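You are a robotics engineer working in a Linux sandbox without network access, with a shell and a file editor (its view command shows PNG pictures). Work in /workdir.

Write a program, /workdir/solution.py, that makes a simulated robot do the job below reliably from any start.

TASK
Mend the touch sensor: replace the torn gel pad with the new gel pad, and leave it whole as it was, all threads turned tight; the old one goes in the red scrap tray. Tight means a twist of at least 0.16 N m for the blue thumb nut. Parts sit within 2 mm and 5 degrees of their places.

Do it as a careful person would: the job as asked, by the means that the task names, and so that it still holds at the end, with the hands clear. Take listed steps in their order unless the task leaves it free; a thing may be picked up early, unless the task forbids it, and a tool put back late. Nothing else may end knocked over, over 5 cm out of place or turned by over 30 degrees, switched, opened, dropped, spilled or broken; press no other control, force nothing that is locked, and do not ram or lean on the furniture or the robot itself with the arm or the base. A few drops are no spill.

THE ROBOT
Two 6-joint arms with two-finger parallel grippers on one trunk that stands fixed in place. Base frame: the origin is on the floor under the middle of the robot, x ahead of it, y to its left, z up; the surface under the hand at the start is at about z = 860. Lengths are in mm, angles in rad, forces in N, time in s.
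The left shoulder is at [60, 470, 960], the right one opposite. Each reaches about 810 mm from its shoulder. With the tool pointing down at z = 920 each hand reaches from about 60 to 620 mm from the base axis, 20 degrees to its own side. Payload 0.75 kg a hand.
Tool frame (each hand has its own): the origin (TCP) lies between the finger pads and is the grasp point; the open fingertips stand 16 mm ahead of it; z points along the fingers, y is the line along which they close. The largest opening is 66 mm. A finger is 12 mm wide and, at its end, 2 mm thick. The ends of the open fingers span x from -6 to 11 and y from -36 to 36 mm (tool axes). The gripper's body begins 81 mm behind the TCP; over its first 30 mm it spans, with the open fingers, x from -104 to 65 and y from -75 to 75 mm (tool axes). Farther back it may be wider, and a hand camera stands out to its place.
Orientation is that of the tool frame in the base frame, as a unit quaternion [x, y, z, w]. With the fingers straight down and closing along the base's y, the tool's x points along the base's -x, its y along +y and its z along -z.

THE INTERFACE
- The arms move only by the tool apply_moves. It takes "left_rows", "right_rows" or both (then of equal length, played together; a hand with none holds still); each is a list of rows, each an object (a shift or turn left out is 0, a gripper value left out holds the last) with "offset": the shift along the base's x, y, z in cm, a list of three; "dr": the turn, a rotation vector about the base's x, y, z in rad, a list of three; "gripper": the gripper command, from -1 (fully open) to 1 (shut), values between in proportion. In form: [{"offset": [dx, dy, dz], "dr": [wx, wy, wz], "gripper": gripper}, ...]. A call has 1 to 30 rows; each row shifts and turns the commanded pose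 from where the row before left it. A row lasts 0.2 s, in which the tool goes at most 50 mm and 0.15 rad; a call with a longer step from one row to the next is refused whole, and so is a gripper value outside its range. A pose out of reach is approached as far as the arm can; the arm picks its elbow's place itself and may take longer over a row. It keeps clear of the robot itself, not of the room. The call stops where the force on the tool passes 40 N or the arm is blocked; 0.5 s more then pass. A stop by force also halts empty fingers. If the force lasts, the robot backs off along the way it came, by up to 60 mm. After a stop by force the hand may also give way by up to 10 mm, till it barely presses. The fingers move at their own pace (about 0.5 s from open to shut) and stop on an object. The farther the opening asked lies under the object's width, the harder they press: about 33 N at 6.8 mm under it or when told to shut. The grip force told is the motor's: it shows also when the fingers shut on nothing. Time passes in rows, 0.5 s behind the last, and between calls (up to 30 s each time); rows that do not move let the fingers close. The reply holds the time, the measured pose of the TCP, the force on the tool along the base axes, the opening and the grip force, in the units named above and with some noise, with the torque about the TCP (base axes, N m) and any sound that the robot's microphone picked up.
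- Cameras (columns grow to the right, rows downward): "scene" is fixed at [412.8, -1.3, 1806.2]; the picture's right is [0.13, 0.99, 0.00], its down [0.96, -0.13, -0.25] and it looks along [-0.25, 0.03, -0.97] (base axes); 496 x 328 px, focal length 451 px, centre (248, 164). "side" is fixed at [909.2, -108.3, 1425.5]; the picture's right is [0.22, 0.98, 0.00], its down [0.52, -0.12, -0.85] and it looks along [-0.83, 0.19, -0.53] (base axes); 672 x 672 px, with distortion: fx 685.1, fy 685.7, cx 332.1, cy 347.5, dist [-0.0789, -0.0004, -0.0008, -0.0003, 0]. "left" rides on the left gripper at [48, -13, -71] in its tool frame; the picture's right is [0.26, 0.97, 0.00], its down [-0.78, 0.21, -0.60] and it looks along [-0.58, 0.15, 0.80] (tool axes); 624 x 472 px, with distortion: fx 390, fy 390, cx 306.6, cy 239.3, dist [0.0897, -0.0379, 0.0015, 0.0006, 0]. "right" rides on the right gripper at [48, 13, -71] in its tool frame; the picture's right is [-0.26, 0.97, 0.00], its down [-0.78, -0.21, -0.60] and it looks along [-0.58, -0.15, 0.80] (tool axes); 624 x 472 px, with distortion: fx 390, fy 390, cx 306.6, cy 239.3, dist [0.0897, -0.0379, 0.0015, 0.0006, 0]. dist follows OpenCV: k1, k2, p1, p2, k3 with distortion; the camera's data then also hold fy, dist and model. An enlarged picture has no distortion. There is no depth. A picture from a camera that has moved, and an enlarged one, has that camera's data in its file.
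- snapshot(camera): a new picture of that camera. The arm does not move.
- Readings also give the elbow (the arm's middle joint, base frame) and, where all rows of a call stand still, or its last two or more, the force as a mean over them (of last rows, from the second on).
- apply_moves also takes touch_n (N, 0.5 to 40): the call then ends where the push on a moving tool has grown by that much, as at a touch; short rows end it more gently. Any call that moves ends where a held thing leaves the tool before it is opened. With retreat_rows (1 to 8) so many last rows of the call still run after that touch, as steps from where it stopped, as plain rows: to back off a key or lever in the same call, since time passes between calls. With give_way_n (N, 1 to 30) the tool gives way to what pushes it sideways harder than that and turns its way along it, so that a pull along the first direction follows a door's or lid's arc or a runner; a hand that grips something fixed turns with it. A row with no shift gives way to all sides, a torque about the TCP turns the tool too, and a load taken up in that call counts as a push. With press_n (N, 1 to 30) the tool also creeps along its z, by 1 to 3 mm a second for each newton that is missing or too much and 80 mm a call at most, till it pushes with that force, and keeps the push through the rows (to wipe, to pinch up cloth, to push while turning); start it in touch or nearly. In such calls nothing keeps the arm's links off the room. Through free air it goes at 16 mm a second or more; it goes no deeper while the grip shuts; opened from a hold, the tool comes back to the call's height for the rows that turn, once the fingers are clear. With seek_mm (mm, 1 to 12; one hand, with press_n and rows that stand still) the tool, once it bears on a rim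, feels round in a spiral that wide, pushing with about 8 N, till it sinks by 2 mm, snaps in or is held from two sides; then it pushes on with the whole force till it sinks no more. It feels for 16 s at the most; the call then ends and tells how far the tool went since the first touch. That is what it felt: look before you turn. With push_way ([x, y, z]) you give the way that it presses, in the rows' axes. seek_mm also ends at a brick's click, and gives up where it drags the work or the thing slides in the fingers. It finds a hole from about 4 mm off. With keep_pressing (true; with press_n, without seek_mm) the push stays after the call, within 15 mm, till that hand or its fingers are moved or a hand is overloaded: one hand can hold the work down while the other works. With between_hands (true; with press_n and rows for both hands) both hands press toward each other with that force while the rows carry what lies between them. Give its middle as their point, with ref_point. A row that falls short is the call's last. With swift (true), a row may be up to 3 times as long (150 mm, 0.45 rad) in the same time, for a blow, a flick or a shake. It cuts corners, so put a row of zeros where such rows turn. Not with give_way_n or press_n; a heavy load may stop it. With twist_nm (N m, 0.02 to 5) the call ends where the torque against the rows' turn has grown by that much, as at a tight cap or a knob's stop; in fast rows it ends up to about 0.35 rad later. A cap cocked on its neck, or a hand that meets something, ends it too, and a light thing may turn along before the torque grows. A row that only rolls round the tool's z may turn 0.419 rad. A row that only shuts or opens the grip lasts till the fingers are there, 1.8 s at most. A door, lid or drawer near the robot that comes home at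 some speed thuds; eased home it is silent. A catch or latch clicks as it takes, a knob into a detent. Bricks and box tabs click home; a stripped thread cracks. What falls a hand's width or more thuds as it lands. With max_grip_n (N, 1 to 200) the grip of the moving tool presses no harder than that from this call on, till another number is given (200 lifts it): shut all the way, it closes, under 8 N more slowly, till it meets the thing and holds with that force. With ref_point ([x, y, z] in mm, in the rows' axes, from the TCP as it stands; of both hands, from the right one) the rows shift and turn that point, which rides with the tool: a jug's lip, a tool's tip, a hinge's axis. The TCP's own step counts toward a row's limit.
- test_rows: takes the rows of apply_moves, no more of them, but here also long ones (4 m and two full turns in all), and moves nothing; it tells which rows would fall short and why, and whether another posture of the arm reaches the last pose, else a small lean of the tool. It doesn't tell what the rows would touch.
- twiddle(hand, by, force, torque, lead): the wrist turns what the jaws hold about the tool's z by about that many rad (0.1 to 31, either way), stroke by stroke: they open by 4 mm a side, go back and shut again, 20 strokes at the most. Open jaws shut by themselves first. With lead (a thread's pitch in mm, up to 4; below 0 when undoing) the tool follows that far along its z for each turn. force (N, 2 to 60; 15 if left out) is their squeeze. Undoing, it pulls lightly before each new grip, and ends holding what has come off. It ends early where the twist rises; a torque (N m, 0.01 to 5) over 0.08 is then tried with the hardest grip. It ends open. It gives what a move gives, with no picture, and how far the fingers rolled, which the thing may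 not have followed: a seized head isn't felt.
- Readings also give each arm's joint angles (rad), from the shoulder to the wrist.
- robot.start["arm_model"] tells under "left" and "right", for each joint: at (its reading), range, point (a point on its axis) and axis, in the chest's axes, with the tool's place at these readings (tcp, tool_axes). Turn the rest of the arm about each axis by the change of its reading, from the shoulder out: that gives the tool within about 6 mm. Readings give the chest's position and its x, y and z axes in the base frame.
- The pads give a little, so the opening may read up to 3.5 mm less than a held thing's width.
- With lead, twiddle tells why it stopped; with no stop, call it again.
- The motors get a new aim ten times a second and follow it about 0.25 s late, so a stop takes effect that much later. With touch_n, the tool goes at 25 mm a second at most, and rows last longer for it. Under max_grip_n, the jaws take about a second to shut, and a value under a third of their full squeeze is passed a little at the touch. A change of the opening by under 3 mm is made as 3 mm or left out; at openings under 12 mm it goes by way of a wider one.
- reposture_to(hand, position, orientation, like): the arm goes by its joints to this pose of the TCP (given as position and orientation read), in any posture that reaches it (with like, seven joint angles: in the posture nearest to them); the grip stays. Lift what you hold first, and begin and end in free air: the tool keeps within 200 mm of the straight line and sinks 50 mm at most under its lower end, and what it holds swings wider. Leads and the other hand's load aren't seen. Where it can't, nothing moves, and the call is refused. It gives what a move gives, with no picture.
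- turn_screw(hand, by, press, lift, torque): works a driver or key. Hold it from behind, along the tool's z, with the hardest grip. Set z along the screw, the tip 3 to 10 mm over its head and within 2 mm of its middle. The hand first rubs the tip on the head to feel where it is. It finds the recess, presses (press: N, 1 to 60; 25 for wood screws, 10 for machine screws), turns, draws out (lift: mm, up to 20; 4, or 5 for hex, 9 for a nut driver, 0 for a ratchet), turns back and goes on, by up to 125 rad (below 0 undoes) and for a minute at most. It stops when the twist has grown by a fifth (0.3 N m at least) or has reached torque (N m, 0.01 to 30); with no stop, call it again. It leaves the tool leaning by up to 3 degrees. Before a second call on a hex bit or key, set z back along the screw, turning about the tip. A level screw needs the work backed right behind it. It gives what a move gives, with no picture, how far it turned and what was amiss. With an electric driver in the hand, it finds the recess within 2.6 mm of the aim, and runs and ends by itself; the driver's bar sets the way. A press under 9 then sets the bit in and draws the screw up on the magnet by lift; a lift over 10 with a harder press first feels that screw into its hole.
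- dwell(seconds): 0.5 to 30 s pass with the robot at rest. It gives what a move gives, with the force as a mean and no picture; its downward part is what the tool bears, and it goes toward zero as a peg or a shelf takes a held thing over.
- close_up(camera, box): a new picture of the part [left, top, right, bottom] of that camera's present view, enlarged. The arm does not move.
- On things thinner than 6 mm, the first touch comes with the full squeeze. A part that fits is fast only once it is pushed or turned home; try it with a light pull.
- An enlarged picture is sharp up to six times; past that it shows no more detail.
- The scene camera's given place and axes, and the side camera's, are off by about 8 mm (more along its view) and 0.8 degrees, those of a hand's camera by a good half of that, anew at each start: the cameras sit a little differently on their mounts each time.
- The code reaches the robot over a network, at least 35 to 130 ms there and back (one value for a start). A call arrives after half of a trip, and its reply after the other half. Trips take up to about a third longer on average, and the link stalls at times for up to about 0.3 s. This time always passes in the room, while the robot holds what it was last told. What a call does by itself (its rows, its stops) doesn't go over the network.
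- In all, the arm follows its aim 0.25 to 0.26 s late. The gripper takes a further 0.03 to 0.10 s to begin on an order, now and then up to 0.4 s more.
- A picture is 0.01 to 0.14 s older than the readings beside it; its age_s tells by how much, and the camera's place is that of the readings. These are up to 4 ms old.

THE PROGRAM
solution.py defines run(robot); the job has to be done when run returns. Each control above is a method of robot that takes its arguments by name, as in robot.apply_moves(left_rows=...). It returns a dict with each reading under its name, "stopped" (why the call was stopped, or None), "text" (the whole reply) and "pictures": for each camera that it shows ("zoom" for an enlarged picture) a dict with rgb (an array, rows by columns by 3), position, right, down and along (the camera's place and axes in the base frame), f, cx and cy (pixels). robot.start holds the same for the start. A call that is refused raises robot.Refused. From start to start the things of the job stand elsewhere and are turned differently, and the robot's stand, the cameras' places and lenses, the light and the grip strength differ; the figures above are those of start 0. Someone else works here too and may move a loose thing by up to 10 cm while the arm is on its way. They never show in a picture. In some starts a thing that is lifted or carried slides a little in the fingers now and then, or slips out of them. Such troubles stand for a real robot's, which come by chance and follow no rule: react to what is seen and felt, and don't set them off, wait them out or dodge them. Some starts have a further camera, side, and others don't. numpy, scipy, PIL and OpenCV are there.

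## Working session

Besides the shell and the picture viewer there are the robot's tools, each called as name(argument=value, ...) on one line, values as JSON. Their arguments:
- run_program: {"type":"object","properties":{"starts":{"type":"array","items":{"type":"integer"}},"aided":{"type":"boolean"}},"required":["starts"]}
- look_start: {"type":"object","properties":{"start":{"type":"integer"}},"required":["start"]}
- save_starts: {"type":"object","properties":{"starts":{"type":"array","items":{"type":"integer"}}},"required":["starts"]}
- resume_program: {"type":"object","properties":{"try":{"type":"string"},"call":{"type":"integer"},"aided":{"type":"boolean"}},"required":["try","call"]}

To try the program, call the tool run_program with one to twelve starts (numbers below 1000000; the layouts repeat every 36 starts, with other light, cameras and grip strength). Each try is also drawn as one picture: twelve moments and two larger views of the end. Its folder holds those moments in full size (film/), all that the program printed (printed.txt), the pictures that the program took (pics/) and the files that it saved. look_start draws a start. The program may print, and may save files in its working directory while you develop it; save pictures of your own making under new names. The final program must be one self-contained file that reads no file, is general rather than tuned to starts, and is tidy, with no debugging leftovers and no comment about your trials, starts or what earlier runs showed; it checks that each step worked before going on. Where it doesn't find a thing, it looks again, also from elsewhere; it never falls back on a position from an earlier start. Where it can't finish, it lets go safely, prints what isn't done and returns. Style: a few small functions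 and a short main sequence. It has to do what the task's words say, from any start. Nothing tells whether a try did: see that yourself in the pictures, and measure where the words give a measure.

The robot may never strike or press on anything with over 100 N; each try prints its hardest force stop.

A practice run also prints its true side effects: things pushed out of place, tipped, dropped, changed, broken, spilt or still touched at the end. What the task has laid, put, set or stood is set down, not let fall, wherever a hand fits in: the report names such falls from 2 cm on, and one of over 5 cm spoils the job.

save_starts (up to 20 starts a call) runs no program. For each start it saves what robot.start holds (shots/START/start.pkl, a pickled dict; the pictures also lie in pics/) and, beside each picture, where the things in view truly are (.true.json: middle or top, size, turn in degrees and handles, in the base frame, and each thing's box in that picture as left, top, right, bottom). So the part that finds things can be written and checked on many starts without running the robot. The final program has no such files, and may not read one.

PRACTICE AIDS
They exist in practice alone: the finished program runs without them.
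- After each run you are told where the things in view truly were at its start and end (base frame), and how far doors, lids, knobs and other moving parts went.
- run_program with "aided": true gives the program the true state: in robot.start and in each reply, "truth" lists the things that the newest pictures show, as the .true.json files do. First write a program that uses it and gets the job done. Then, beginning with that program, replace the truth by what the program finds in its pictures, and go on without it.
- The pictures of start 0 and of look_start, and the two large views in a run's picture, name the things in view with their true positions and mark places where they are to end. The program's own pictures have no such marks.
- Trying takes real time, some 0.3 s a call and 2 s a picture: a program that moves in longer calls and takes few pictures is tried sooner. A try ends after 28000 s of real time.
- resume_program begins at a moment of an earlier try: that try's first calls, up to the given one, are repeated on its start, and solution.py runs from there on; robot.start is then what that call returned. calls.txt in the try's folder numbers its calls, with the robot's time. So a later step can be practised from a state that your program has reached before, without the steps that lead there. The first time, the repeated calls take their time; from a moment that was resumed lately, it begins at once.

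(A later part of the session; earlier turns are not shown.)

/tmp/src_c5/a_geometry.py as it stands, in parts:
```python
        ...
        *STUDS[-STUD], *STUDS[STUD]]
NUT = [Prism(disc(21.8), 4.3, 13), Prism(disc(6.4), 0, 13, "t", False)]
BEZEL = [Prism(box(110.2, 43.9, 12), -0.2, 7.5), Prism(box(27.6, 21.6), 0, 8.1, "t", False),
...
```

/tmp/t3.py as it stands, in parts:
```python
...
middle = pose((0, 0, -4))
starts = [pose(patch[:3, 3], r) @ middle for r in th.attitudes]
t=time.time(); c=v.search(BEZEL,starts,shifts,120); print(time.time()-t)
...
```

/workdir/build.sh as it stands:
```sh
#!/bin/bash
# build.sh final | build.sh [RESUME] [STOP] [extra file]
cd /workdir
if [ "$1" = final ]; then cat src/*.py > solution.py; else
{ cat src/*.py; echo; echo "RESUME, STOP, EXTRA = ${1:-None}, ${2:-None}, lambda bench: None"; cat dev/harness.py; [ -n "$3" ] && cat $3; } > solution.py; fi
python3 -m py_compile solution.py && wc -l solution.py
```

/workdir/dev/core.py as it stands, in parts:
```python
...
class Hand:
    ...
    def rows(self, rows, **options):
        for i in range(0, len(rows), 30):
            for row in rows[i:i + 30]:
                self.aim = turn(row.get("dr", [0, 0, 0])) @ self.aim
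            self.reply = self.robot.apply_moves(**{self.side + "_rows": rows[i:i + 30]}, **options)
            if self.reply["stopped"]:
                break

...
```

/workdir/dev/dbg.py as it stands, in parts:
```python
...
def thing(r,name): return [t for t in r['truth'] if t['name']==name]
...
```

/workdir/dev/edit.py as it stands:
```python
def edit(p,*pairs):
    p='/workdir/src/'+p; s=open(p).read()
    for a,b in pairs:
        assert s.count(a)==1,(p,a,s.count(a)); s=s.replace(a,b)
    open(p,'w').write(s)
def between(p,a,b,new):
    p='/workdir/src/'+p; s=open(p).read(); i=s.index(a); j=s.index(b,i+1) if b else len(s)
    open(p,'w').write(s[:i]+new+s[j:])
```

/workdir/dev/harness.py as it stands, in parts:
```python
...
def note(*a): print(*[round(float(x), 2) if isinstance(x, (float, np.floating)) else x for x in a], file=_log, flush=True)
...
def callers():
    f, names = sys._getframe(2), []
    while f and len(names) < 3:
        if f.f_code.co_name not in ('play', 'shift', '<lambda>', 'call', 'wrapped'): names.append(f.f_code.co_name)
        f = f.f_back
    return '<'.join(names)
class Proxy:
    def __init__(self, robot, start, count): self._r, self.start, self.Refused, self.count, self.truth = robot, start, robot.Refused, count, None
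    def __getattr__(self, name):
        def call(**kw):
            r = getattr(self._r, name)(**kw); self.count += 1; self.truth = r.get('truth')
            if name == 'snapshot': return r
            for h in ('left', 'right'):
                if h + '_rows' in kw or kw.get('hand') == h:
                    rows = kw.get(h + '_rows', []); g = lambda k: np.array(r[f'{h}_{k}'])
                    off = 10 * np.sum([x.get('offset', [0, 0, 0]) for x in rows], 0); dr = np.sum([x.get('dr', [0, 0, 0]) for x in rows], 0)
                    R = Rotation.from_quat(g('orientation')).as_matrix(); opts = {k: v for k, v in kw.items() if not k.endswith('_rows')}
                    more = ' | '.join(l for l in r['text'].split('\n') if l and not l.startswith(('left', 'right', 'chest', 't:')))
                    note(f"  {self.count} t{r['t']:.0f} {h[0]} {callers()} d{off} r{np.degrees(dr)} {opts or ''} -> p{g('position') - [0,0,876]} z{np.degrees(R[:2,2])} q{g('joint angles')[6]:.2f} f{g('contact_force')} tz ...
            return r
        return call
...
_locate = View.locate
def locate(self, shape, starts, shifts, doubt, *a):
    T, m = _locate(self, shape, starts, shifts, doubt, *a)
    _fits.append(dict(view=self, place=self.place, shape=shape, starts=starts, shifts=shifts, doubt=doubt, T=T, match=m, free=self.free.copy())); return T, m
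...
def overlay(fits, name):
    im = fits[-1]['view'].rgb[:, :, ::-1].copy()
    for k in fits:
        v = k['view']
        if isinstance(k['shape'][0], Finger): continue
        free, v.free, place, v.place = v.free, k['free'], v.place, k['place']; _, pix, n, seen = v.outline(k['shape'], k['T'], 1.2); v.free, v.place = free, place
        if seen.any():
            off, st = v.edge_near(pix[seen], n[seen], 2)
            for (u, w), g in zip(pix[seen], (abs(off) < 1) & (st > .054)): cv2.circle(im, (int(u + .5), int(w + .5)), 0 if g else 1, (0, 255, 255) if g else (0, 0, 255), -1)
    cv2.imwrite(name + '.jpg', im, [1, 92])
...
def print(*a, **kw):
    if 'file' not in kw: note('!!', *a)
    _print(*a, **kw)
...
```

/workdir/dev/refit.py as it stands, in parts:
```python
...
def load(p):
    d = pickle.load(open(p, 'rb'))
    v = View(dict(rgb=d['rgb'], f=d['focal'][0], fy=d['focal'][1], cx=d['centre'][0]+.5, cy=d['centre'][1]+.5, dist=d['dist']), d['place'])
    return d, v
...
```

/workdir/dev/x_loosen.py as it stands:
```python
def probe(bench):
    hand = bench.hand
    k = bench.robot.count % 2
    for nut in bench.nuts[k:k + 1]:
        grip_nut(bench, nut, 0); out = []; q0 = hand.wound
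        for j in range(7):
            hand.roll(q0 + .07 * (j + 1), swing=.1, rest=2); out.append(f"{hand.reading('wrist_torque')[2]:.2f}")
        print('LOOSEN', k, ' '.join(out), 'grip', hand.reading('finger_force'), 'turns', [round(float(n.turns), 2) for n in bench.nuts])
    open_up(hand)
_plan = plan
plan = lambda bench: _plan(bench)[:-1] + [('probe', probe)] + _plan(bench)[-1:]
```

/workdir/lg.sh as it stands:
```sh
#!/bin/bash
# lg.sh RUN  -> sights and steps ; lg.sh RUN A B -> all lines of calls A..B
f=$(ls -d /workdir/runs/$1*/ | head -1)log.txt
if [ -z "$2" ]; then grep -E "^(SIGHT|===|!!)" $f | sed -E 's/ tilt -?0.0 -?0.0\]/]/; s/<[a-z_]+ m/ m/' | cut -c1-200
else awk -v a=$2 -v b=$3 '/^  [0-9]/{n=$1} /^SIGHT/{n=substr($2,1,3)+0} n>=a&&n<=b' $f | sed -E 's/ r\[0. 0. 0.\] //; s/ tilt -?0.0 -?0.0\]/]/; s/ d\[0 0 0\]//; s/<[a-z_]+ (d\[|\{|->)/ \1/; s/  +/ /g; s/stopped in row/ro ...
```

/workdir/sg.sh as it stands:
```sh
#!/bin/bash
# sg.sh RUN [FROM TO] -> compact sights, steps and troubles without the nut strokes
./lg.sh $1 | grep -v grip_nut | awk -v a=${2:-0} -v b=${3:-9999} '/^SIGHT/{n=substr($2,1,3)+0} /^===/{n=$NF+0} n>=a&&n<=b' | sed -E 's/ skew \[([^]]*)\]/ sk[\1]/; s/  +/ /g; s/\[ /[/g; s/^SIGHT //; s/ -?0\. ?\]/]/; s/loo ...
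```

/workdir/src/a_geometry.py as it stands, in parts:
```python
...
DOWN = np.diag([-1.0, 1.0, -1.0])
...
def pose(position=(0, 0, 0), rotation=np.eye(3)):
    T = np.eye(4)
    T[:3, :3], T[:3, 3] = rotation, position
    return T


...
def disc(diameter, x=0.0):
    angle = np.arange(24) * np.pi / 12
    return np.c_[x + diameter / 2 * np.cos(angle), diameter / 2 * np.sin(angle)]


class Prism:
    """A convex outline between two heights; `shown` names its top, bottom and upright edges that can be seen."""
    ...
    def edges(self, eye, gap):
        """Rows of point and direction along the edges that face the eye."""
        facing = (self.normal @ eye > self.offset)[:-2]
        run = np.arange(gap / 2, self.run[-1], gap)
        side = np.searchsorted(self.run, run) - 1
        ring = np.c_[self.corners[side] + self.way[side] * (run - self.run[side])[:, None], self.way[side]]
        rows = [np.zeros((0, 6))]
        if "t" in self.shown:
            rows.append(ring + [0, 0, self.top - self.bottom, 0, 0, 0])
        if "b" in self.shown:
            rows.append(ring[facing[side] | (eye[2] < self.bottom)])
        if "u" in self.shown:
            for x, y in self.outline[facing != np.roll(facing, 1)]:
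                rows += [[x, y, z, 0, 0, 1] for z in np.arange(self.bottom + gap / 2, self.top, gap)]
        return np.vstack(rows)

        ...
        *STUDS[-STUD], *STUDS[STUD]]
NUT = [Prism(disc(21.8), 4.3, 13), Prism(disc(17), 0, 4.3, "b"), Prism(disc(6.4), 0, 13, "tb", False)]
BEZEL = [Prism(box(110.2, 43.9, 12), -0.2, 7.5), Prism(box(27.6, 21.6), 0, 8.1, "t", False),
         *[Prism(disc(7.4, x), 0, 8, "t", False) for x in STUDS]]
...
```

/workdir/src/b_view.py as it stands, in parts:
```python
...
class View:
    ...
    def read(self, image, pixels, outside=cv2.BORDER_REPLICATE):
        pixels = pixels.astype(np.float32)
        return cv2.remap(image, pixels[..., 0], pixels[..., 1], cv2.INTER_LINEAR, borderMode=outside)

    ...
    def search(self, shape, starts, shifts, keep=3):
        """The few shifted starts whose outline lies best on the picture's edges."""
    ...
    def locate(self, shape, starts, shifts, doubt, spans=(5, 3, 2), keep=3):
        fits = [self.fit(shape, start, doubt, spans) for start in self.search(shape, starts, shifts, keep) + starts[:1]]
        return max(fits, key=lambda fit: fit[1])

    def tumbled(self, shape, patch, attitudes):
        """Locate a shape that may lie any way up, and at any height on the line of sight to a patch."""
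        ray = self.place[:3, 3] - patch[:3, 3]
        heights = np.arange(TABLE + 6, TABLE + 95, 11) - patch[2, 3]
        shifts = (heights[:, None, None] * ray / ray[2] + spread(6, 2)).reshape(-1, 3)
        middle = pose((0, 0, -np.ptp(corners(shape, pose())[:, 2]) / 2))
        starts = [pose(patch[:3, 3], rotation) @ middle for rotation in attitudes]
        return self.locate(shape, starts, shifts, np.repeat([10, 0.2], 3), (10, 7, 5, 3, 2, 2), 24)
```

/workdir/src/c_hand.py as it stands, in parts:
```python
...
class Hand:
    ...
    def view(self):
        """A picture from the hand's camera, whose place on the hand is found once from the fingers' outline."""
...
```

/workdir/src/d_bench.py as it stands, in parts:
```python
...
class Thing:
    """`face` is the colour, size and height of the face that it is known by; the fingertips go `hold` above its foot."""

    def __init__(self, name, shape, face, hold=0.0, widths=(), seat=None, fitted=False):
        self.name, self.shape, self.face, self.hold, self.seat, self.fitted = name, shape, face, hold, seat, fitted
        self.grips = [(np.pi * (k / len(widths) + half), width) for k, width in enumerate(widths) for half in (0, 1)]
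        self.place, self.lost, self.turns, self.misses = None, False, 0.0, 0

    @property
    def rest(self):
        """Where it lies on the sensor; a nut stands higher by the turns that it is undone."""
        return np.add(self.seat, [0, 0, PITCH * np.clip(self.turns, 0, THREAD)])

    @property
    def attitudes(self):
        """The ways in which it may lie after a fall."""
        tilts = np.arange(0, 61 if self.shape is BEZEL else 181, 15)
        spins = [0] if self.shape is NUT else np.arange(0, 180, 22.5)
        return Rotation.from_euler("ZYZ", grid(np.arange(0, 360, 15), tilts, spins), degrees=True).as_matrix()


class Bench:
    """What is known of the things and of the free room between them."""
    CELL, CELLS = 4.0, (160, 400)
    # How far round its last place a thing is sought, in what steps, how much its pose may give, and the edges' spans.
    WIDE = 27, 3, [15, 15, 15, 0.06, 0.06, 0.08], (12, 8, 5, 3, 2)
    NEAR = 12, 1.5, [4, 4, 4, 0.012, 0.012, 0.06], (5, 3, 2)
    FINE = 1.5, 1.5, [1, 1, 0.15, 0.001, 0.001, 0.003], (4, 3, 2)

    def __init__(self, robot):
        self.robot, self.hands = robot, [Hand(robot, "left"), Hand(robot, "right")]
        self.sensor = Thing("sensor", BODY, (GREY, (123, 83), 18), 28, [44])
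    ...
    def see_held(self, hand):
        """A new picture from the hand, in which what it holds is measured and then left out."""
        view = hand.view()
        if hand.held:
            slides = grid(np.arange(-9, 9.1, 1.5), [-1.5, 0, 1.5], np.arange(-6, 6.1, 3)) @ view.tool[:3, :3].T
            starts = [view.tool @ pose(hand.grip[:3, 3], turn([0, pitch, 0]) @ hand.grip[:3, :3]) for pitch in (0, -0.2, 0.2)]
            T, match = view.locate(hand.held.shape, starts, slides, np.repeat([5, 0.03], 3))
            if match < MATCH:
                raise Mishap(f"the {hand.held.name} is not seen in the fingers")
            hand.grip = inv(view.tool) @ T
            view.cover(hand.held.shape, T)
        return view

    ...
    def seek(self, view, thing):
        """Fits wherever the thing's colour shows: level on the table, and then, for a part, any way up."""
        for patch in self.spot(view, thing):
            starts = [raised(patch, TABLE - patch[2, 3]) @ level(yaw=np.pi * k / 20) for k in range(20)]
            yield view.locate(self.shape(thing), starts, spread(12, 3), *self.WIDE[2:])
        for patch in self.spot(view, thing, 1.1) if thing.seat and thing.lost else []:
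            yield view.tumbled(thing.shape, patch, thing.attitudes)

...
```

```bash
cd /workdir && ./sg.sh 026_start96 330 400; ls runs/026_start96/*bezel.pkl
```

```text
331_bezel look<rr m [0.93] [538.3 320.2 -0.1 yaw 162.9] moved [1.6 -3.] sk[-0.7 -0.3 -0. ]
335_bezel rr<take m [0.99] [536.8 322.9 -0.5 yaw 162.9] moved [-1.6 2.7 -0.3] sk[-0.6 0.1]
347_sensor look<offer m [0.98, 0.81] [442.5 165.0 0.7 yaw 165.8] moved [0.6 -1.4 0.2] sk[-0.4 0.3] grip [-0.2 0. 17.7] tilt [1.4 -0.4]
!! Trouble: the left hand stopped in row 3 (left hand): the held thing left the tool; the commanded pose is now the measured one
360_bezel look<rr m [0.87] [472.1 258.2 6.8 yaw -14.2] moved [11.1 34.8 6.8] sk[15.1 3.7]
362_bezel look<rr m [0.98] [481.5 288.0 -3.6 yaw -14.1] moved [9.4 29.8 -10.4] sk[26.6 4. 0.4]
366_bezel rr<take m [0.22] [481.5 288.0 -3.6 yaw -14.1] moved [0. 0.] sk[26.6 4. 0.4]
!! Trouble: the bezel is not where it was
373_bezel look<rr m [0.95] [482.8 290.1 -18.8 yaw -13.6] moved [1.3 2.1 -15.3] sk[27.2 2.2 0.8]
377_bezel rr<take m [0.22] [482.8 290.1 -18.8 yaw -13.6] moved [0. 0.] sk[27.2 2.2 0.8]
!! Trouble: the bezel is not where it was
385_bezel look<rr m [0.94] [482.5 286.6 -21.8 yaw -13.6] moved [-0.3 -3.5 -3. ] sk[27.5 1.8 0.9]
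389_bezel rr<take m [0.32] [482.5 286.6 -21.8 yaw -13.6] moved [0. 0.] sk[27.5 1.8 0.9]
!! Trouble: the bezel is not where it was
396_bezel look<rr m [0.94] [480.9 284.6 -20.9 yaw -13.5] moved [-1.6 -2.1 0.9] sk[27.5 2.3 0.8]
400_bezel rr<take m [0.24] [480.9 284.6 -20.9 yaw -13.5] moved [0. 0.] sk[27.5 2.3 0.8]
!! Trouble: the bezel is not where it was
!! Not done: put the bezel on
runs/026_start96/248_bezel.pkl
runs/026_start96/331_bezel.pkl
runs/026_start96/335_bezel.pkl
runs/026_start96/360_bezel.pkl
runs/026_start96/362_bezel.pkl
runs/026_start96/366_bezel.pkl
runs/026_start96/373_bezel.pkl
runs/026_start96/377_bezel.pkl
runs/026_start96/385_bezel.pkl
runs/026_start96/389_bezel.pkl
runs/026_start96/396_bezel.pkl
runs/026_start96/400_bezel.pkl
```

```bash
cd /workdir && sed -i "s#385_bezel#360_bezel#" /tmp/t3.py && python3 /tmp/t3.py | head -30
```

```text
dict_keys(['place', 'starts', 'shifts', 'doubt', 'T', 'match', 'free'])
6.491379499435425
0 [461.4 220.3  13.5] [ 7.4 27.7] 165.0 -> [461.2 219.6   9.1] [ 7.3 24. ] 166.0 0.96
1 [461.6 221.2  13.1] [ 3.8 14.3] 165.0 -> [461.2 219.7   9.1] [ 7.1 23.7] 166.0 0.96
2 [461.1 219.5  14.2] [10.5 39.1] 165.0 -> [461.2 219.6   9.2] [ 7.4 24.2] 166.0 0.95
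3 [461.9 224.2  13. ] [0. 0.] -15.0 -> [461.3 219.7   9. ] [ 6.8 22.9] -14.0 0.96
4 [461.9 224.2  13. ] [0. 0.] -15.0 -> [461.3 219.7   9. ] [ 6.8 22.9] -14.0 0.96
5 [461.9 224.2  13. ] [0. 0.] -15.0 -> [461.3 219.7   9. ] [ 6.8 22.9] -14.0 0.96
6 [461.9 224.2  13. ] [0. 0.] -15.0 -> [461.3 219.7   9. ] [ 6.8 22.9] -14.0 0.96
7 [461.9 224.2  13. ] [0. 0.] 165.0 -> [461.3 219.7   9. ] [ 6.9 23.1] 166.0 0.96
8 [461.9 224.2  13. ] [0. 0.] 165.0 -> [461.3 219.7   9. ] [ 6.9 23.1] 166.0 0.96
9 [461.9 224.2  13. ] [0. 0.] 165.0 -> [461.3 219.7   9. ] [ 6.9 23.1] 166.0 0.96
10 [461.9 224.2  13. ] [0. 0.] 165.0 -> [461.3 219.7   9. ] [ 6.9 23.1] 166.0 0.96
11 [462.8 223.7  13.1] [-12.8   7.4] 173.0 -> [461.2 219.7   9. ] [ 6.9 23.3] 166.0 0.96
12 [463.  223.7  13.1] [12.8  7.4] 164.0 -> [461.3 219.7   9.1] [ 7.1 23.5] 166.0 0.96
13 [462.1 223.2  13.1] [-3.8 14.3] 173.0 -> [461.2 219.7   9. ] [ 7.1 23.5] 166.0 0.96
14 [462.8 224.2  13.1] [14.8  0. ] 157.0 -> [461.3 219.7   9. ] [ 7.1 23.3] 166.0 0.96
15 [462.4 223.3  13.1] [-7.4 12.8] 166.0 -> [461.2 219.7   9. ] [ 7.  23.4] 166.0 0.96
16 [463.3 229.   24.1] [-14.3  -3.8] -8.0 -> [461.3 219.9   8.8] [ 5.8 21. ] -14.0 0.95
17 [457.9 224.2  13.5] [28.6 -0. ] 154.0 -> [461.3 219.9   8.5] [ 5.5 19.5] 165.0 0.95
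18 [462.4 222.3  13.5] [-7.4 27.7] 175.0 -> [461.2 219.7   9.1] [ 7.1 23.9] 166.0 0.96
19 [465.6 223.2  13.5] [-24.8  14.3] 176.0 -> [461.8 219.6   5.8] [-3.5 16.8] 168.0 0.66
20 [465.6 227.5  24.1] [ 10.5 -10.5] -22.0 -> [461.3 219.7   9. ] [ 6.9 22.9] -15.0 0.95
21 [457.7 218.7   2.5] [24.8 14.3] 161.0 -> [461.2 219.7   9.1] [ 7.3 23.8] 165.0 0.96
22 [462.9 224.5  13.1] [14.3 -3.8] -15.0 -> [461.3 219.7   9. ] [ 7. 23.] -14.0 0.96
23 [462.7 233.2  35.5] [-28.6   0. ] 180.0 -> [462.9 223.9  15.8] [-6.9 16.5] 172.0 0.63
24 [461.9 224.2  13. ] [0. 0.] -8.0 -> [461.3 219.7   9. ] [ 6.8 22.9] -14.0 0.96
25 [461.9 224.2  13. ] [0. 0.] -8.0 -> [461.3 219.7   9. ] [ 6.8 22.9] -14.0 0.96
26 [461.9 224.2  13. ] [0. 0.] -8.0 -> [461.3 219.7   9. ] [ 6.8 22.9] -14.0 0.96
27 [461.9 224.2  13. ] [0. 0.] -8.0 -> [461.3 219.7   9. ] [ 6.8 22.9] -14.0 0.96
```

```bash
cd /workdir && python3 - <<'E'
import sys; sys.path.insert(0,'dev')
from edit import *
between('d_bench.py','\n    @property\n    def attitudes','\n\nclass Bench','')
edit('d_bench.py',('view.tumbled(thing.shape, patch, thing.attitudes)','view.tumbled(thing.shape, patch)'),
 ('''            T, match = view.locate(hand.held.shape, starts, slides, np.repeat([5, 0.03], 3))
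''','''            if hand.held in self.nuts:  # from afar, a nut looks much the same either way up
                starts.append(starts[0] @ pose((0, 0, 13), DOWN))
            T, match = view.locate(hand.held.shape, starts, slides, np.repeat([5, 0.03], 3), keep=6)
'''))
edit('b_view.py',('def tumbled(self, shape, patch, attitudes):','def tumbled(self, shape, patch):'),
 ('''        starts = [pose(patch[:3, 3], rotation) @ middle for rotation in attitudes]
''','''        starts = [pose(patch[:3, 3], rotation) @ middle for rotation in Rotation.random(900, random_state=0).as_matrix()
                  if shape is not BEZEL or rotation[2, 2] > 0.4]
'''))
edit('a_geometry.py',('Prism(disc(6.4), 0, 13, "tb", False)','Prism(disc(6), 0, 13, "tb", False)'))
E
cat > /tmp/t4.py <<'E'
import time
exec(open('/workdir/dev/refit.py').read())
n=0
for p in sorted(glob.glob('runs/026*/*.pkl')):
    if '/ck' in p: continue
    d=pickle.load(open(p,'rb'))
    if d['held']!='nut': continue
    d,v=load(p); f=d['fits'][0]; v.place=f['place']; v.free=f['free']
    A=v.locate(NUT,[f['T']],f['shifts'],f['doubt']); B=v.locate(NUT,[f['T']@pose((0,0,13),DOWN)],f['shifts'],f['doubt'])
    print(p[9:20],round(f['match'],2),round(A[1],2),round(B[1],2),end=' | '); n+=1
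    if n%4==0: print()
    if n>=60: break
E
python3 /tmp/t4.py
```

```text
start100/45 1.0 0.86 0.55 | start100/45 0.99 0.91 0.54 | start100/46 1.0 0.9 0.53 | start100/49 1.0 0.88 0.57 | 
start100/49 1.0 0.91 0.53 | start100/50 0.96 0.89 0.52 | start74/408 1.0 1.0 0.5 | start74/411 1.0 0.98 0.47 | 
start74/416 1.0 0.98 0.5 | start74/446 0.99 0.96 0.49 | start74/449 1.0 0.96 0.51 | start74/461 1.0 0.91 0.5 | 
start77/434 1.0 0.88 0.51 | start77/436 1.0 0.89 0.53 | start77/441 1.0 0.89 0.53 | start77/473 0.99 0.89 0.51 | 
start77/476 0.93 0.79 0.49 | start77/482 0.93 0.82 0.5 | start79/599 0.99 0.81 0.53 | start79/602 0.97 0.77 0.51 | 
start79/606 0.97 0.8 0.52 | start79/652 0.94 0.76 0.59 | start79/654 0.93 0.77 0.55 | start79/663 0.97 0.81 0.6 | 
start79/678 0.29 0.29 0.26 | start84/538 1.0 0.9 0.52 | start84/540 1.0 0.9 0.53 | start84/545 0.97 0.89 0.53 | 
start84/577 0.99 0.9 0.56 | start84/579 0.99 0.89 0.59 | start84/585 0.99 0.89 0.59 | start86/468 0.99 0.94 0.51 | 
start86/471 1.0 0.94 0.55 | start86/477 1.0 0.94 0.56 | start86/507 0.96 0.9 0.44 | start86/540 0.97 0.9 0.53 | 
start86/543 0.94 0.84 0.51 | start86/548 0.97 0.84 0.55 | start91/436 0.99 0.89 0.48 | start91/468 0.99 0.85 0.5 | 
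start91/470 1.0 0.86 0.51 | start91/476 1.0 0.86 0.5 | start91/506 1.0 0.86 0.54 | start91/508 1.0 0.85 0.52 | 
start91/514 1.0 0.85 0.53 | 
```

```bash
cd /workdir && python3 - <<'E'
import sys; sys.path.insert(0,'dev')
from edit import *
edit('a_geometry.py',('Prism(disc(6), 0, 13, "tb", False)','Prism(disc(6.4), 0, 13, "t", False)'),('Prism(disc(17), 0, 4.3, "b")','Prism(disc(17), 0, 4.3, "")'),
('''        rows = [np.zeros((0, 6))]
''','''        rows = [ring[(facing[side] & ("b" in self.shown)) | (eye[2] < self.bottom)]]
'''),('''        if "b" in self.shown:
            rows.append(ring[facing[side] | (eye[2] < self.bottom)])
''',''))
E
python3 /tmp/t4.py; python3 /tmp/t3.py 2>&1 | tail -4; sed -i 's/th.attitudes/Rotation.random(5).as_matrix()/' /tmp/t3.py;  python3 /tmp/t3.py 2>&1 | tail -4
```

```text
start100/45 1.0 1.0 0.54 | start100/45 0.99 0.97 0.52 | start100/46 1.0 1.0 0.5 | start100/49 1.0 1.0 0.56 | 
start100/49 1.0 1.0 0.54 | start100/50 0.96 0.96 0.52 | start74/408 1.0 1.0 0.49 | start74/411 1.0 1.0 0.47 | 
start74/416 1.0 1.0 0.49 | start74/446 0.99 0.99 0.49 | start74/449 1.0 1.0 0.51 | start74/461 1.0 1.0 0.5 | 
start77/434 1.0 1.0 0.52 | start77/436 1.0 1.0 0.54 | start77/441 1.0 1.0 0.53 | start77/473 0.99 0.99 0.52 | 
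start77/476 0.93 0.93 0.51 | start77/482 0.93 0.92 0.52 | start79/599 0.99 0.99 0.53 | start79/602 0.97 0.97 0.51 | 
start79/606 0.97 0.96 0.55 | start79/652 0.94 0.94 0.6 | start79/654 0.93 0.96 0.54 | start79/663 0.97 0.97 0.6 | 
start79/678 0.29 0.29 0.26 | start84/538 1.0 1.0 0.53 | start84/540 1.0 0.99 0.55 | start84/545 0.97 0.97 0.52 | 
start84/577 0.99 0.99 0.56 | start84/579 0.99 0.99 0.6 | start84/585 0.99 0.99 0.58 | start86/468 0.99 0.99 0.54 | 
start86/471 1.0 1.0 0.54 | start86/477 1.0 1.0 0.53 | start86/507 0.96 0.96 0.48 | start86/540 0.97 0.96 0.55 | 
start86/543 0.94 0.94 0.5 | start86/548 0.97 0.96 0.54 | start91/436 0.99 0.99 0.49 | start91/468 0.99 0.99 0.51 | 
start91/470 1.0 1.0 0.51 | start91/476 1.0 1.0 0.52 | start91/506 1.0 1.0 0.54 | start91/508 1.0 1.0 0.54 | 
start91/514 1.0 1.0 0.52 |   File "/tmp/t3.py", line 11, in <module>
    starts = [pose(patch[:3, 3], r) @ middle for r in th.attitudes]
                                                      ^^^^^^^^^^^^
AttributeError: 'Thing' object has no attribute 'attitudes'
[392.3  39.8 873.2] 0.7466666666666667
[389.3  39.8 860.4] 0.7264957264957265
[385.2 149.  874.3] 0.6756756756756757
[383.3 147.9 859.6] 0.9224137931034483
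```

```bash
cd /workdir && sed -i 's/def locate(self, shape, starts, shifts, doubt, \*a):/def locate(self, shape, starts, shifts, doubt, *a, **kw):/; s/T, m = _locate(self, shape, starts, shifts, doubt, \*a)/T, m = _locate(self, shape, starts, shifts, doubt, *a, **kw)/; s/in (.place., .lost., .turns., .fitted.)/in ("place", "lost", "turns", "fitted", "misses")/' dev/harness.py && python3 - <<'E'
p='/workdir/dev/harness.py'; s=open(p).read()
s=s.replace("""    for k in fits:
        v = k['view']
""","""    best = {}
    for k in fits:
        key = id(k['shape'][0]), len(k['shape']), k['shifts'].shape if len(best) == 0 else 0
        if key not in best or k['match'] > best[key]['match']: best[key] = k
    for k in best.values():
        v = k['view']
""")
s=s.replace("""        def call(**kw):
            r = getattr""","""        def call(**kw):
            cpu = time.process_time() - _cpu[0]
            if cpu > 2.5: note(f'!! cpu {cpu:.1f} before {callers()}')
            try: return call2(**kw)
            finally: _cpu[0] = time.process_time()
        def call2(**kw):
            r = getattr""").replace("class Proxy:","_cpu = [time.process_time()]\nclass Proxy:").replace("'call', 'wrapped'","'call', 'call2', 'wrapped'")
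open(p,'w').write(s)
E
grep -n "kw" dev/harness.py | head -5; ./build.sh None None dev/x_loosen.py; python3 -m pyflakes solution.py 2>/dev/null | head
```

```text
19:        def call(**kw):
22:            try: return call2(**kw)
24:        def call2(**kw):
25:            r = getattr(self._r, name)(**kw); self.count += 1; self.truth = r.get('truth')
28:                if h + '_rows' in kw or kw.get('hand') == h:
1285 solution.py
```

run_program(starts=[73,96,99,86])

```text
start 73: the program ran to its end; ended at 878 s after 735 calls; force stops 0; side effects: none; picture: runs/027_start73/film.png
truly, at the start (base frame, mm): sensor body middle [371.0, 105.0, 900.0], turned -125.0 degrees; gel pad middle [336.0, 316.0, 873.0], turned -151.0 degrees; bezel middle [371.0, 105.0, 930.0], turned -125.0 degrees; blue thumb nut middle [396.0, 140.0, 940.0], turned -125.0 degrees; blue thumb nut middle [346.0, 70.0, 940.0], turned -125.0 degrees; torn gel pad middle [371.0, 105.0, 923.0], turned -125.0 degrees; red scrap tray top [390.0, -60.0, 864.0], turned -56.0 degrees; scrap tray middle [390.0, -60.0, 873.0], turned -56.0 degrees; ink pad middle [590.0, 290.0, 866.0], turned -94.0 degrees; kitchen scale tare button middle [557.0, -92.0, 879.0], slid to -0.0 (shut 0.0, open 2.0); rubber stamp middle [590.0, 150.0, 899.0], turned -82.0 degrees; stapler arm middle [601.0, 480.0, 901.0], turned to -0.0 degrees (shut 0.0, open 9.0); kitchen scale middle [645.0, -40.0, 869.0], turned -92.0 degrees; stapler middle [600.0, 480.0, 876.0], turned -15.0 degrees
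truly, at the end (base frame, mm): sensor body middle [369.0, 102.0, 900.0], turned -126.0 degrees; gel pad middle [369.0, 102.0, 923.0], turned -126.0 degrees; bezel middle [370.0, 102.0, 930.0], turned -126.0 degrees; blue thumb nut middle [394.0, 137.0, 940.0], turned 128.0 degrees; blue thumb nut middle [344.0, 67.0, 940.0], turned -157.0 degrees; torn gel pad middle [393.0, -54.0, 877.0], turned -58.0 degrees; red scrap tray top [390.0, -60.0, 864.0], turned -56.0 degrees; spray trigger middle [543.0, -612.0, 1060.0], turned to -0.0 degrees (shut 0.0, open 17.0); spray head middle [543.0, -636.0, 988.0], turned -90.0 degrees; spray bottle middle [543.0, -650.0, 959.0], turned -90.0 degrees; stapler arm middle [601.0, 480.0, 901.0], turned to -0.0 degrees (shut 0.0, open 9.0); stapler middle [600.0, 480.0, 876.0], turned -15.0 degrees
truly, parts that move: kitchen scale tare button slides from 0 (shut) to 2 (open) mm: -0 at the start, -0 to -0 on the way, -0 at the end; stapler arm turns from 0 (shut) to 9 (open) degrees: -0 at the start, -0 to -0 on the way, -0 at the end; spray trigger turns from 0 (shut) to 17 (open) degrees: -0 at the start, -0 to -0 on the way, -0 at the end
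LOOSEN 0 -0.31 -0.28 -0.30 -0.25 -0.19 -0.20 -0.19 grip 32.7 turns [-0.24, -0.15]
The sensor is mended.

start 96: the program ran to its end; ended at 993 s after 755 calls; force stops 0; side effects: none; picture: runs/027_start96/film.png
truly, at the start (base frame, mm): sensor body middle [440.0, 165.0, 900.0], turned -15.0 degrees; gel pad middle [417.0, 297.0, 873.0], turned -41.0 degrees; bezel middle [440.0, 165.0, 930.0], turned -15.0 degrees; blue thumb nut middle [398.0, 177.0, 940.0], turned -15.0 degrees; blue thumb nut middle [482.0, 154.0, 940.0], turned -15.0 degrees; torn gel pad middle [440.0, 165.0, 923.0], turned -15.0 degrees; red scrap tray top [469.0, -5.0, 864.0], turned -64.0 degrees; scrap tray middle [469.0, -5.0, 873.0], turned -64.0 degrees; kitchen scale tare button middle [607.0, 8.0, 879.0], slid to -0.0 (shut 0.0, open 2.0); rubber stamp middle [640.0, 250.0, 899.0], turned -82.0 degrees
truly, at the end (base frame, mm): sensor body middle [440.0, 171.0, 900.0], turned -16.0 degrees; gel pad middle [440.0, 171.0, 923.0], turned -16.0 degrees; bezel middle [439.0, 172.0, 930.0], turned -16.0 degrees; blue thumb nut middle [399.0, 183.0, 940.0], turned 44.0 degrees; blue thumb nut middle [482.0, 160.0, 940.0], turned -54.0 degrees; torn gel pad middle [467.0, -7.0, 877.0], turned -51.0 degrees; red scrap tray top [469.0, -5.0, 864.0], turned -64.0 degrees; spray trigger middle [593.0, -512.0, 1060.0], turned to -0.0 degrees (shut 0.0, open 17.0); spray head middle [593.0, -536.0, 988.0], turned -90.0 degrees; spray bottle middle [593.0, -550.0, 959.0], turned -90.0 degrees
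truly, parts that move: kitchen scale tare button slides from 0 (shut) to 2 (open) mm: -0 at the start, -0 to -0 on the way, -0 at the end; stapler arm turns from 0 (shut) to 9 (open) degrees: -0 at the start, -0 to -0 on the way, -0 at the end; top drawer cabinet drawer slides from 0 (shut) to 395 (open) mm: 0 at the start, 0 to 0 on the way, 0 at the end; spray trigger turns from 0 (shut) to 17 (open) degrees: -0 at the start, -0 to -0 on the way, -0 at the end
Trouble: the torn pad is not where it was
LOOSEN 1 -0.22 -0.22 -0.19 -0.14 -0.21 -0.18 -0.13 grip 32.9 turns [-0.38, -0.18]
The sensor is mended.

start 99: the program ran to its end; ended at 1208 s after 942 calls; force stops 0; side effects: none; picture: runs/027_start99/film.png
truly, at the start (base frame, mm): sensor body middle [294.0, 16.0, 900.0], turned -92.0 degrees; gel pad middle [414.0, 5.0, 873.0], turned 108.0 degrees; bezel middle [294.0, 16.0, 930.0], turned -92.0 degrees; blue thumb nut middle [295.0, 59.0, 940.0], turned -92.0 degrees; blue thumb nut middle [292.0, -26.0, 940.0], turned -92.0 degrees; torn gel pad middle [294.0, 16.0, 923.0], turned -92.0 degrees; red scrap tray top [405.0, -147.0, 864.0], turned -92.0 degrees; scrap tray middle [405.0, -147.0, 873.0], turned -92.0 degrees; kitchen scale tare button middle [507.0, -142.0, 879.0], slid to -0.0 (shut 0.0, open 2.0); rubber stamp middle [540.0, 100.0, 899.0], turned -82.0 degrees; ink pad middle [540.0, 240.0, 866.0], turned -94.0 degrees; kitchen scale middle [595.0, -90.0, 869.0], turned -92.0 degrees; notepad middle [600.0, -320.0, 864.0], turned -87.0 degrees
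truly, at the end (base frame, mm): sensor body middle [282.0, 36.0, 900.0], turned -95.0 degrees; gel pad middle [282.0, 37.0, 923.0], turned 85.0 degrees; bezel middle [283.0, 37.0, 930.0], turned -95.0 degrees; blue thumb nut middle [286.0, 79.0, 940.0], turned -103.0 degrees; blue thumb nut middle [278.0, -6.0, 940.0], turned -136.0 degrees; torn gel pad middle [411.0, -149.0, 877.0], turned -132.0 degrees; red scrap tray top [406.0, -147.0, 864.0], turned -92.0 degrees; spray head middle [493.0, -686.0, 988.0], turned -90.0 degrees; stapler arm middle [551.0, 430.0, 901.0], turned to -0.0 degrees (shut 0.0, open 9.0); spray bottle middle [493.0, -700.0, 959.0], turned -90.0 degrees; stapler middle [550.0, 430.0, 876.0], turned -15.0 degrees; scrap tray middle [406.0, -147.0, 873.0], turned -92.0 degrees
truly, parts that move: kitchen scale tare button slides from 0 (shut) to 2 (open) mm: -0 at the start, -0 to -0 on the way, -0 at the end; stapler arm turns from 0 (shut) to 9 (open) degrees: -0 at the start, -0 to -0 on the way, -0 at the end
Trouble: the left hand stopped in row 1 (left hand): the held thing left the tool; the commanded pose is now the measured one
Trouble: the bezel has slid in the fingers
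LOOSEN 1 -0.06 -0.12 -0.22 -0.23 -0.25 -0.21 -0.19 grip 32.9 turns [-0.34, -0.18]
The sensor is mended.

start 86: the program ran to its end; ended at 1097 s after 900 calls; force stops 0; side effects: none; picture: runs/027_start86/film.png
truly, at the start (base frame, mm): sensor body middle [408.0, -62.0, 900.0], turned -109.0 degrees; gel pad middle [437.0, 70.0, 873.0], turned -79.0 degrees; bezel middle [408.0, -62.0, 930.0], turned -109.0 degrees; blue thumb nut middle [422.0, -22.0, 940.0], turned -109.0 degrees; blue thumb nut middle [393.0, -103.0, 940.0], turned -109.0 degrees; torn gel pad middle [408.0, -62.0, 923.0], turned -109.0 degrees; red scrap tray top [431.0, -269.0, 864.0], turned -105.0 degrees; scrap tray middle [431.0, -269.0, 873.0], turned -105.0 degrees; kitchen scale tare button middle [607.0, -192.0, 879.0], slid to -0.0 (shut 0.0, open 2.0); rubber stamp middle [640.0, 50.0, 899.0], turned -82.0 degrees; ink pad middle [640.0, 190.0, 866.0], turned -94.0 degrees
truly, at the end (base frame, mm): sensor body middle [394.0, -81.0, 900.0], turned -110.0 degrees; gel pad middle [394.0, -80.0, 923.0], turned -110.0 degrees; bezel middle [394.0, -80.0, 930.0], turned -110.0 degrees; blue thumb nut middle [408.0, -40.0, 940.0], turned 146.0 degrees; blue thumb nut middle [379.0, -121.0, 940.0], turned -138.0 degrees; torn gel pad middle [436.0, -267.0, 877.0], turned -149.0 degrees; red scrap tray top [432.0, -269.0, 864.0], turned -105.0 degrees; scrap tray middle [432.0, -269.0, 873.0], turned -105.0 degrees
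truly, parts that move: kitchen scale tare button slides from 0 (shut) to 2 (open) mm: -0 at the start, -0 to -0 on the way, -0 at the end; stapler arm turns from 0 (shut) to 9 (open) degrees: -0 at the start, -0 to -0 on the way, -0 at the end
LOOSEN 1 -0.10 0.03 -0.05 -0.23 -0.19 -0.18 -0.16 grip 33.1 turns [-0.33, -0.72]
The sensor is mended.
```

```bash
cd /workdir; cat > dev/tight.py <<'E'
import sys,re,glob
for d in sorted(glob.glob(f'/workdir/runs/{sys.argv[1]}*/')):
    print(d[14:-1]); cur=None
    for l in open(d+'log.txt'):
        if re.match(r'  \d+ ',l):
            who=l.split()[3]
            m=re.search(r'q(-?[\d.]+) .*tz(-?[\d.]+) w([\d.]+)',l)
            if 'tighten' in who and 'stroke' in who or who.startswith('roll<probe'):
                if cur is None: cur=[who.split('<')[-1][:5]+'@'+l.split()[0],[]]
                cur[1].append(tuple(map(float,m.groups())))
            elif cur:
                r=cur[1]; print('  ',cur[0],f'dq {abs(r[-1][0]-r[0][0]):.2f} n{len(r)}',' '.join(f'{100*x[1]:.0f}' for x in r[-18:]),f'w {min(x[2] for x in r)}-{max(x[2] for x in r)}'); cur=None
E
python3 dev/tight.py 027; grep -h cpu runs/027*/log.txt | sort | uniq -c | sort -k4 -n | tail -12
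```

```text
027_start73
   tight@648 dq 1.14 n13 7 10 8 12 12 11 11 15 14 15 21 20 25 w 19.7-19.7
   tight@674 dq 0.55 n9 13 13 14 18 19 18 19 18 22 w 19.8-19.8
   tight@692 dq 0.06 n2 28 34 w 21.0-21.1
   tight@705 dq 0.12 n3 29 30 33 w 19.8-19.8
   attem@724 dq 0.47 n7 -31 -28 -30 -25 -19 -20 -19 w 21.1-21.1
027_start86
   tight@753 dq 1.63 n16 6 10 5 3 10 8 10 11 11 10 16 18 18 18 20 22 w 19.8-20.1
   tight@780 dq 2.46 n27 10 12 10 16 8 9 16 10 16 13 16 18 17 19 19 18 14 10 w 20.8-21.1
   tight@818 dq 0.13 n2 16 37 w 19.8-19.8
   tight@831 dq 1.70 n22 26 26 25 25 25 29 26 28 26 31 27 24 18 3 28 29 31 33 w 19.8-21.1
   attem@869 dq 0.44 n7 -10 3 -5 -23 -19 -18 -16 w 19.8-20.8
027_start96
   tight@660 dq 1.67 n17 4 9 5 6 7 9 15 8 16 11 16 16 12 17 17 19 23 w 19.6-19.8
   tight@689 dq 0.27 n5 14 14 19 20 22 w 19.6-19.6
   tight@704 dq 0.35 n5 11 27 29 31 36 w 19.8-19.8
   tight@721 dq 0.57 n6 21 16 6 29 26 33 w 19.6-21.2
   attem@744 dq 0.46 n7 -22 -22 -19 -14 -21 -18 -13 w 20.8-20.8
027_start99
   tight@822 dq 1.39 n16 4 8 10 5 11 9 16 17 15 15 15 16 18 18 20 23 w 21.3-21.3
   tight@850 dq 0.49 n8 11 13 17 15 17 16 16 22 w 20.3-20.3
   tight@869 dq 0.42 n4 22 10 18 36 w 19.9-21.3
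   tight@885 dq 0.40 n7 21 30 28 29 28 31 32 w 21.0-21.0
   attem@911 dq 0.44 n7 -6 -12 -22 -23 -25 -21 -19 w 19.6-19.9
      1 !! cpu 8.2 before recover<attempt<run
      1 !! cpu 9.8 before jaws<reach_round<take
```

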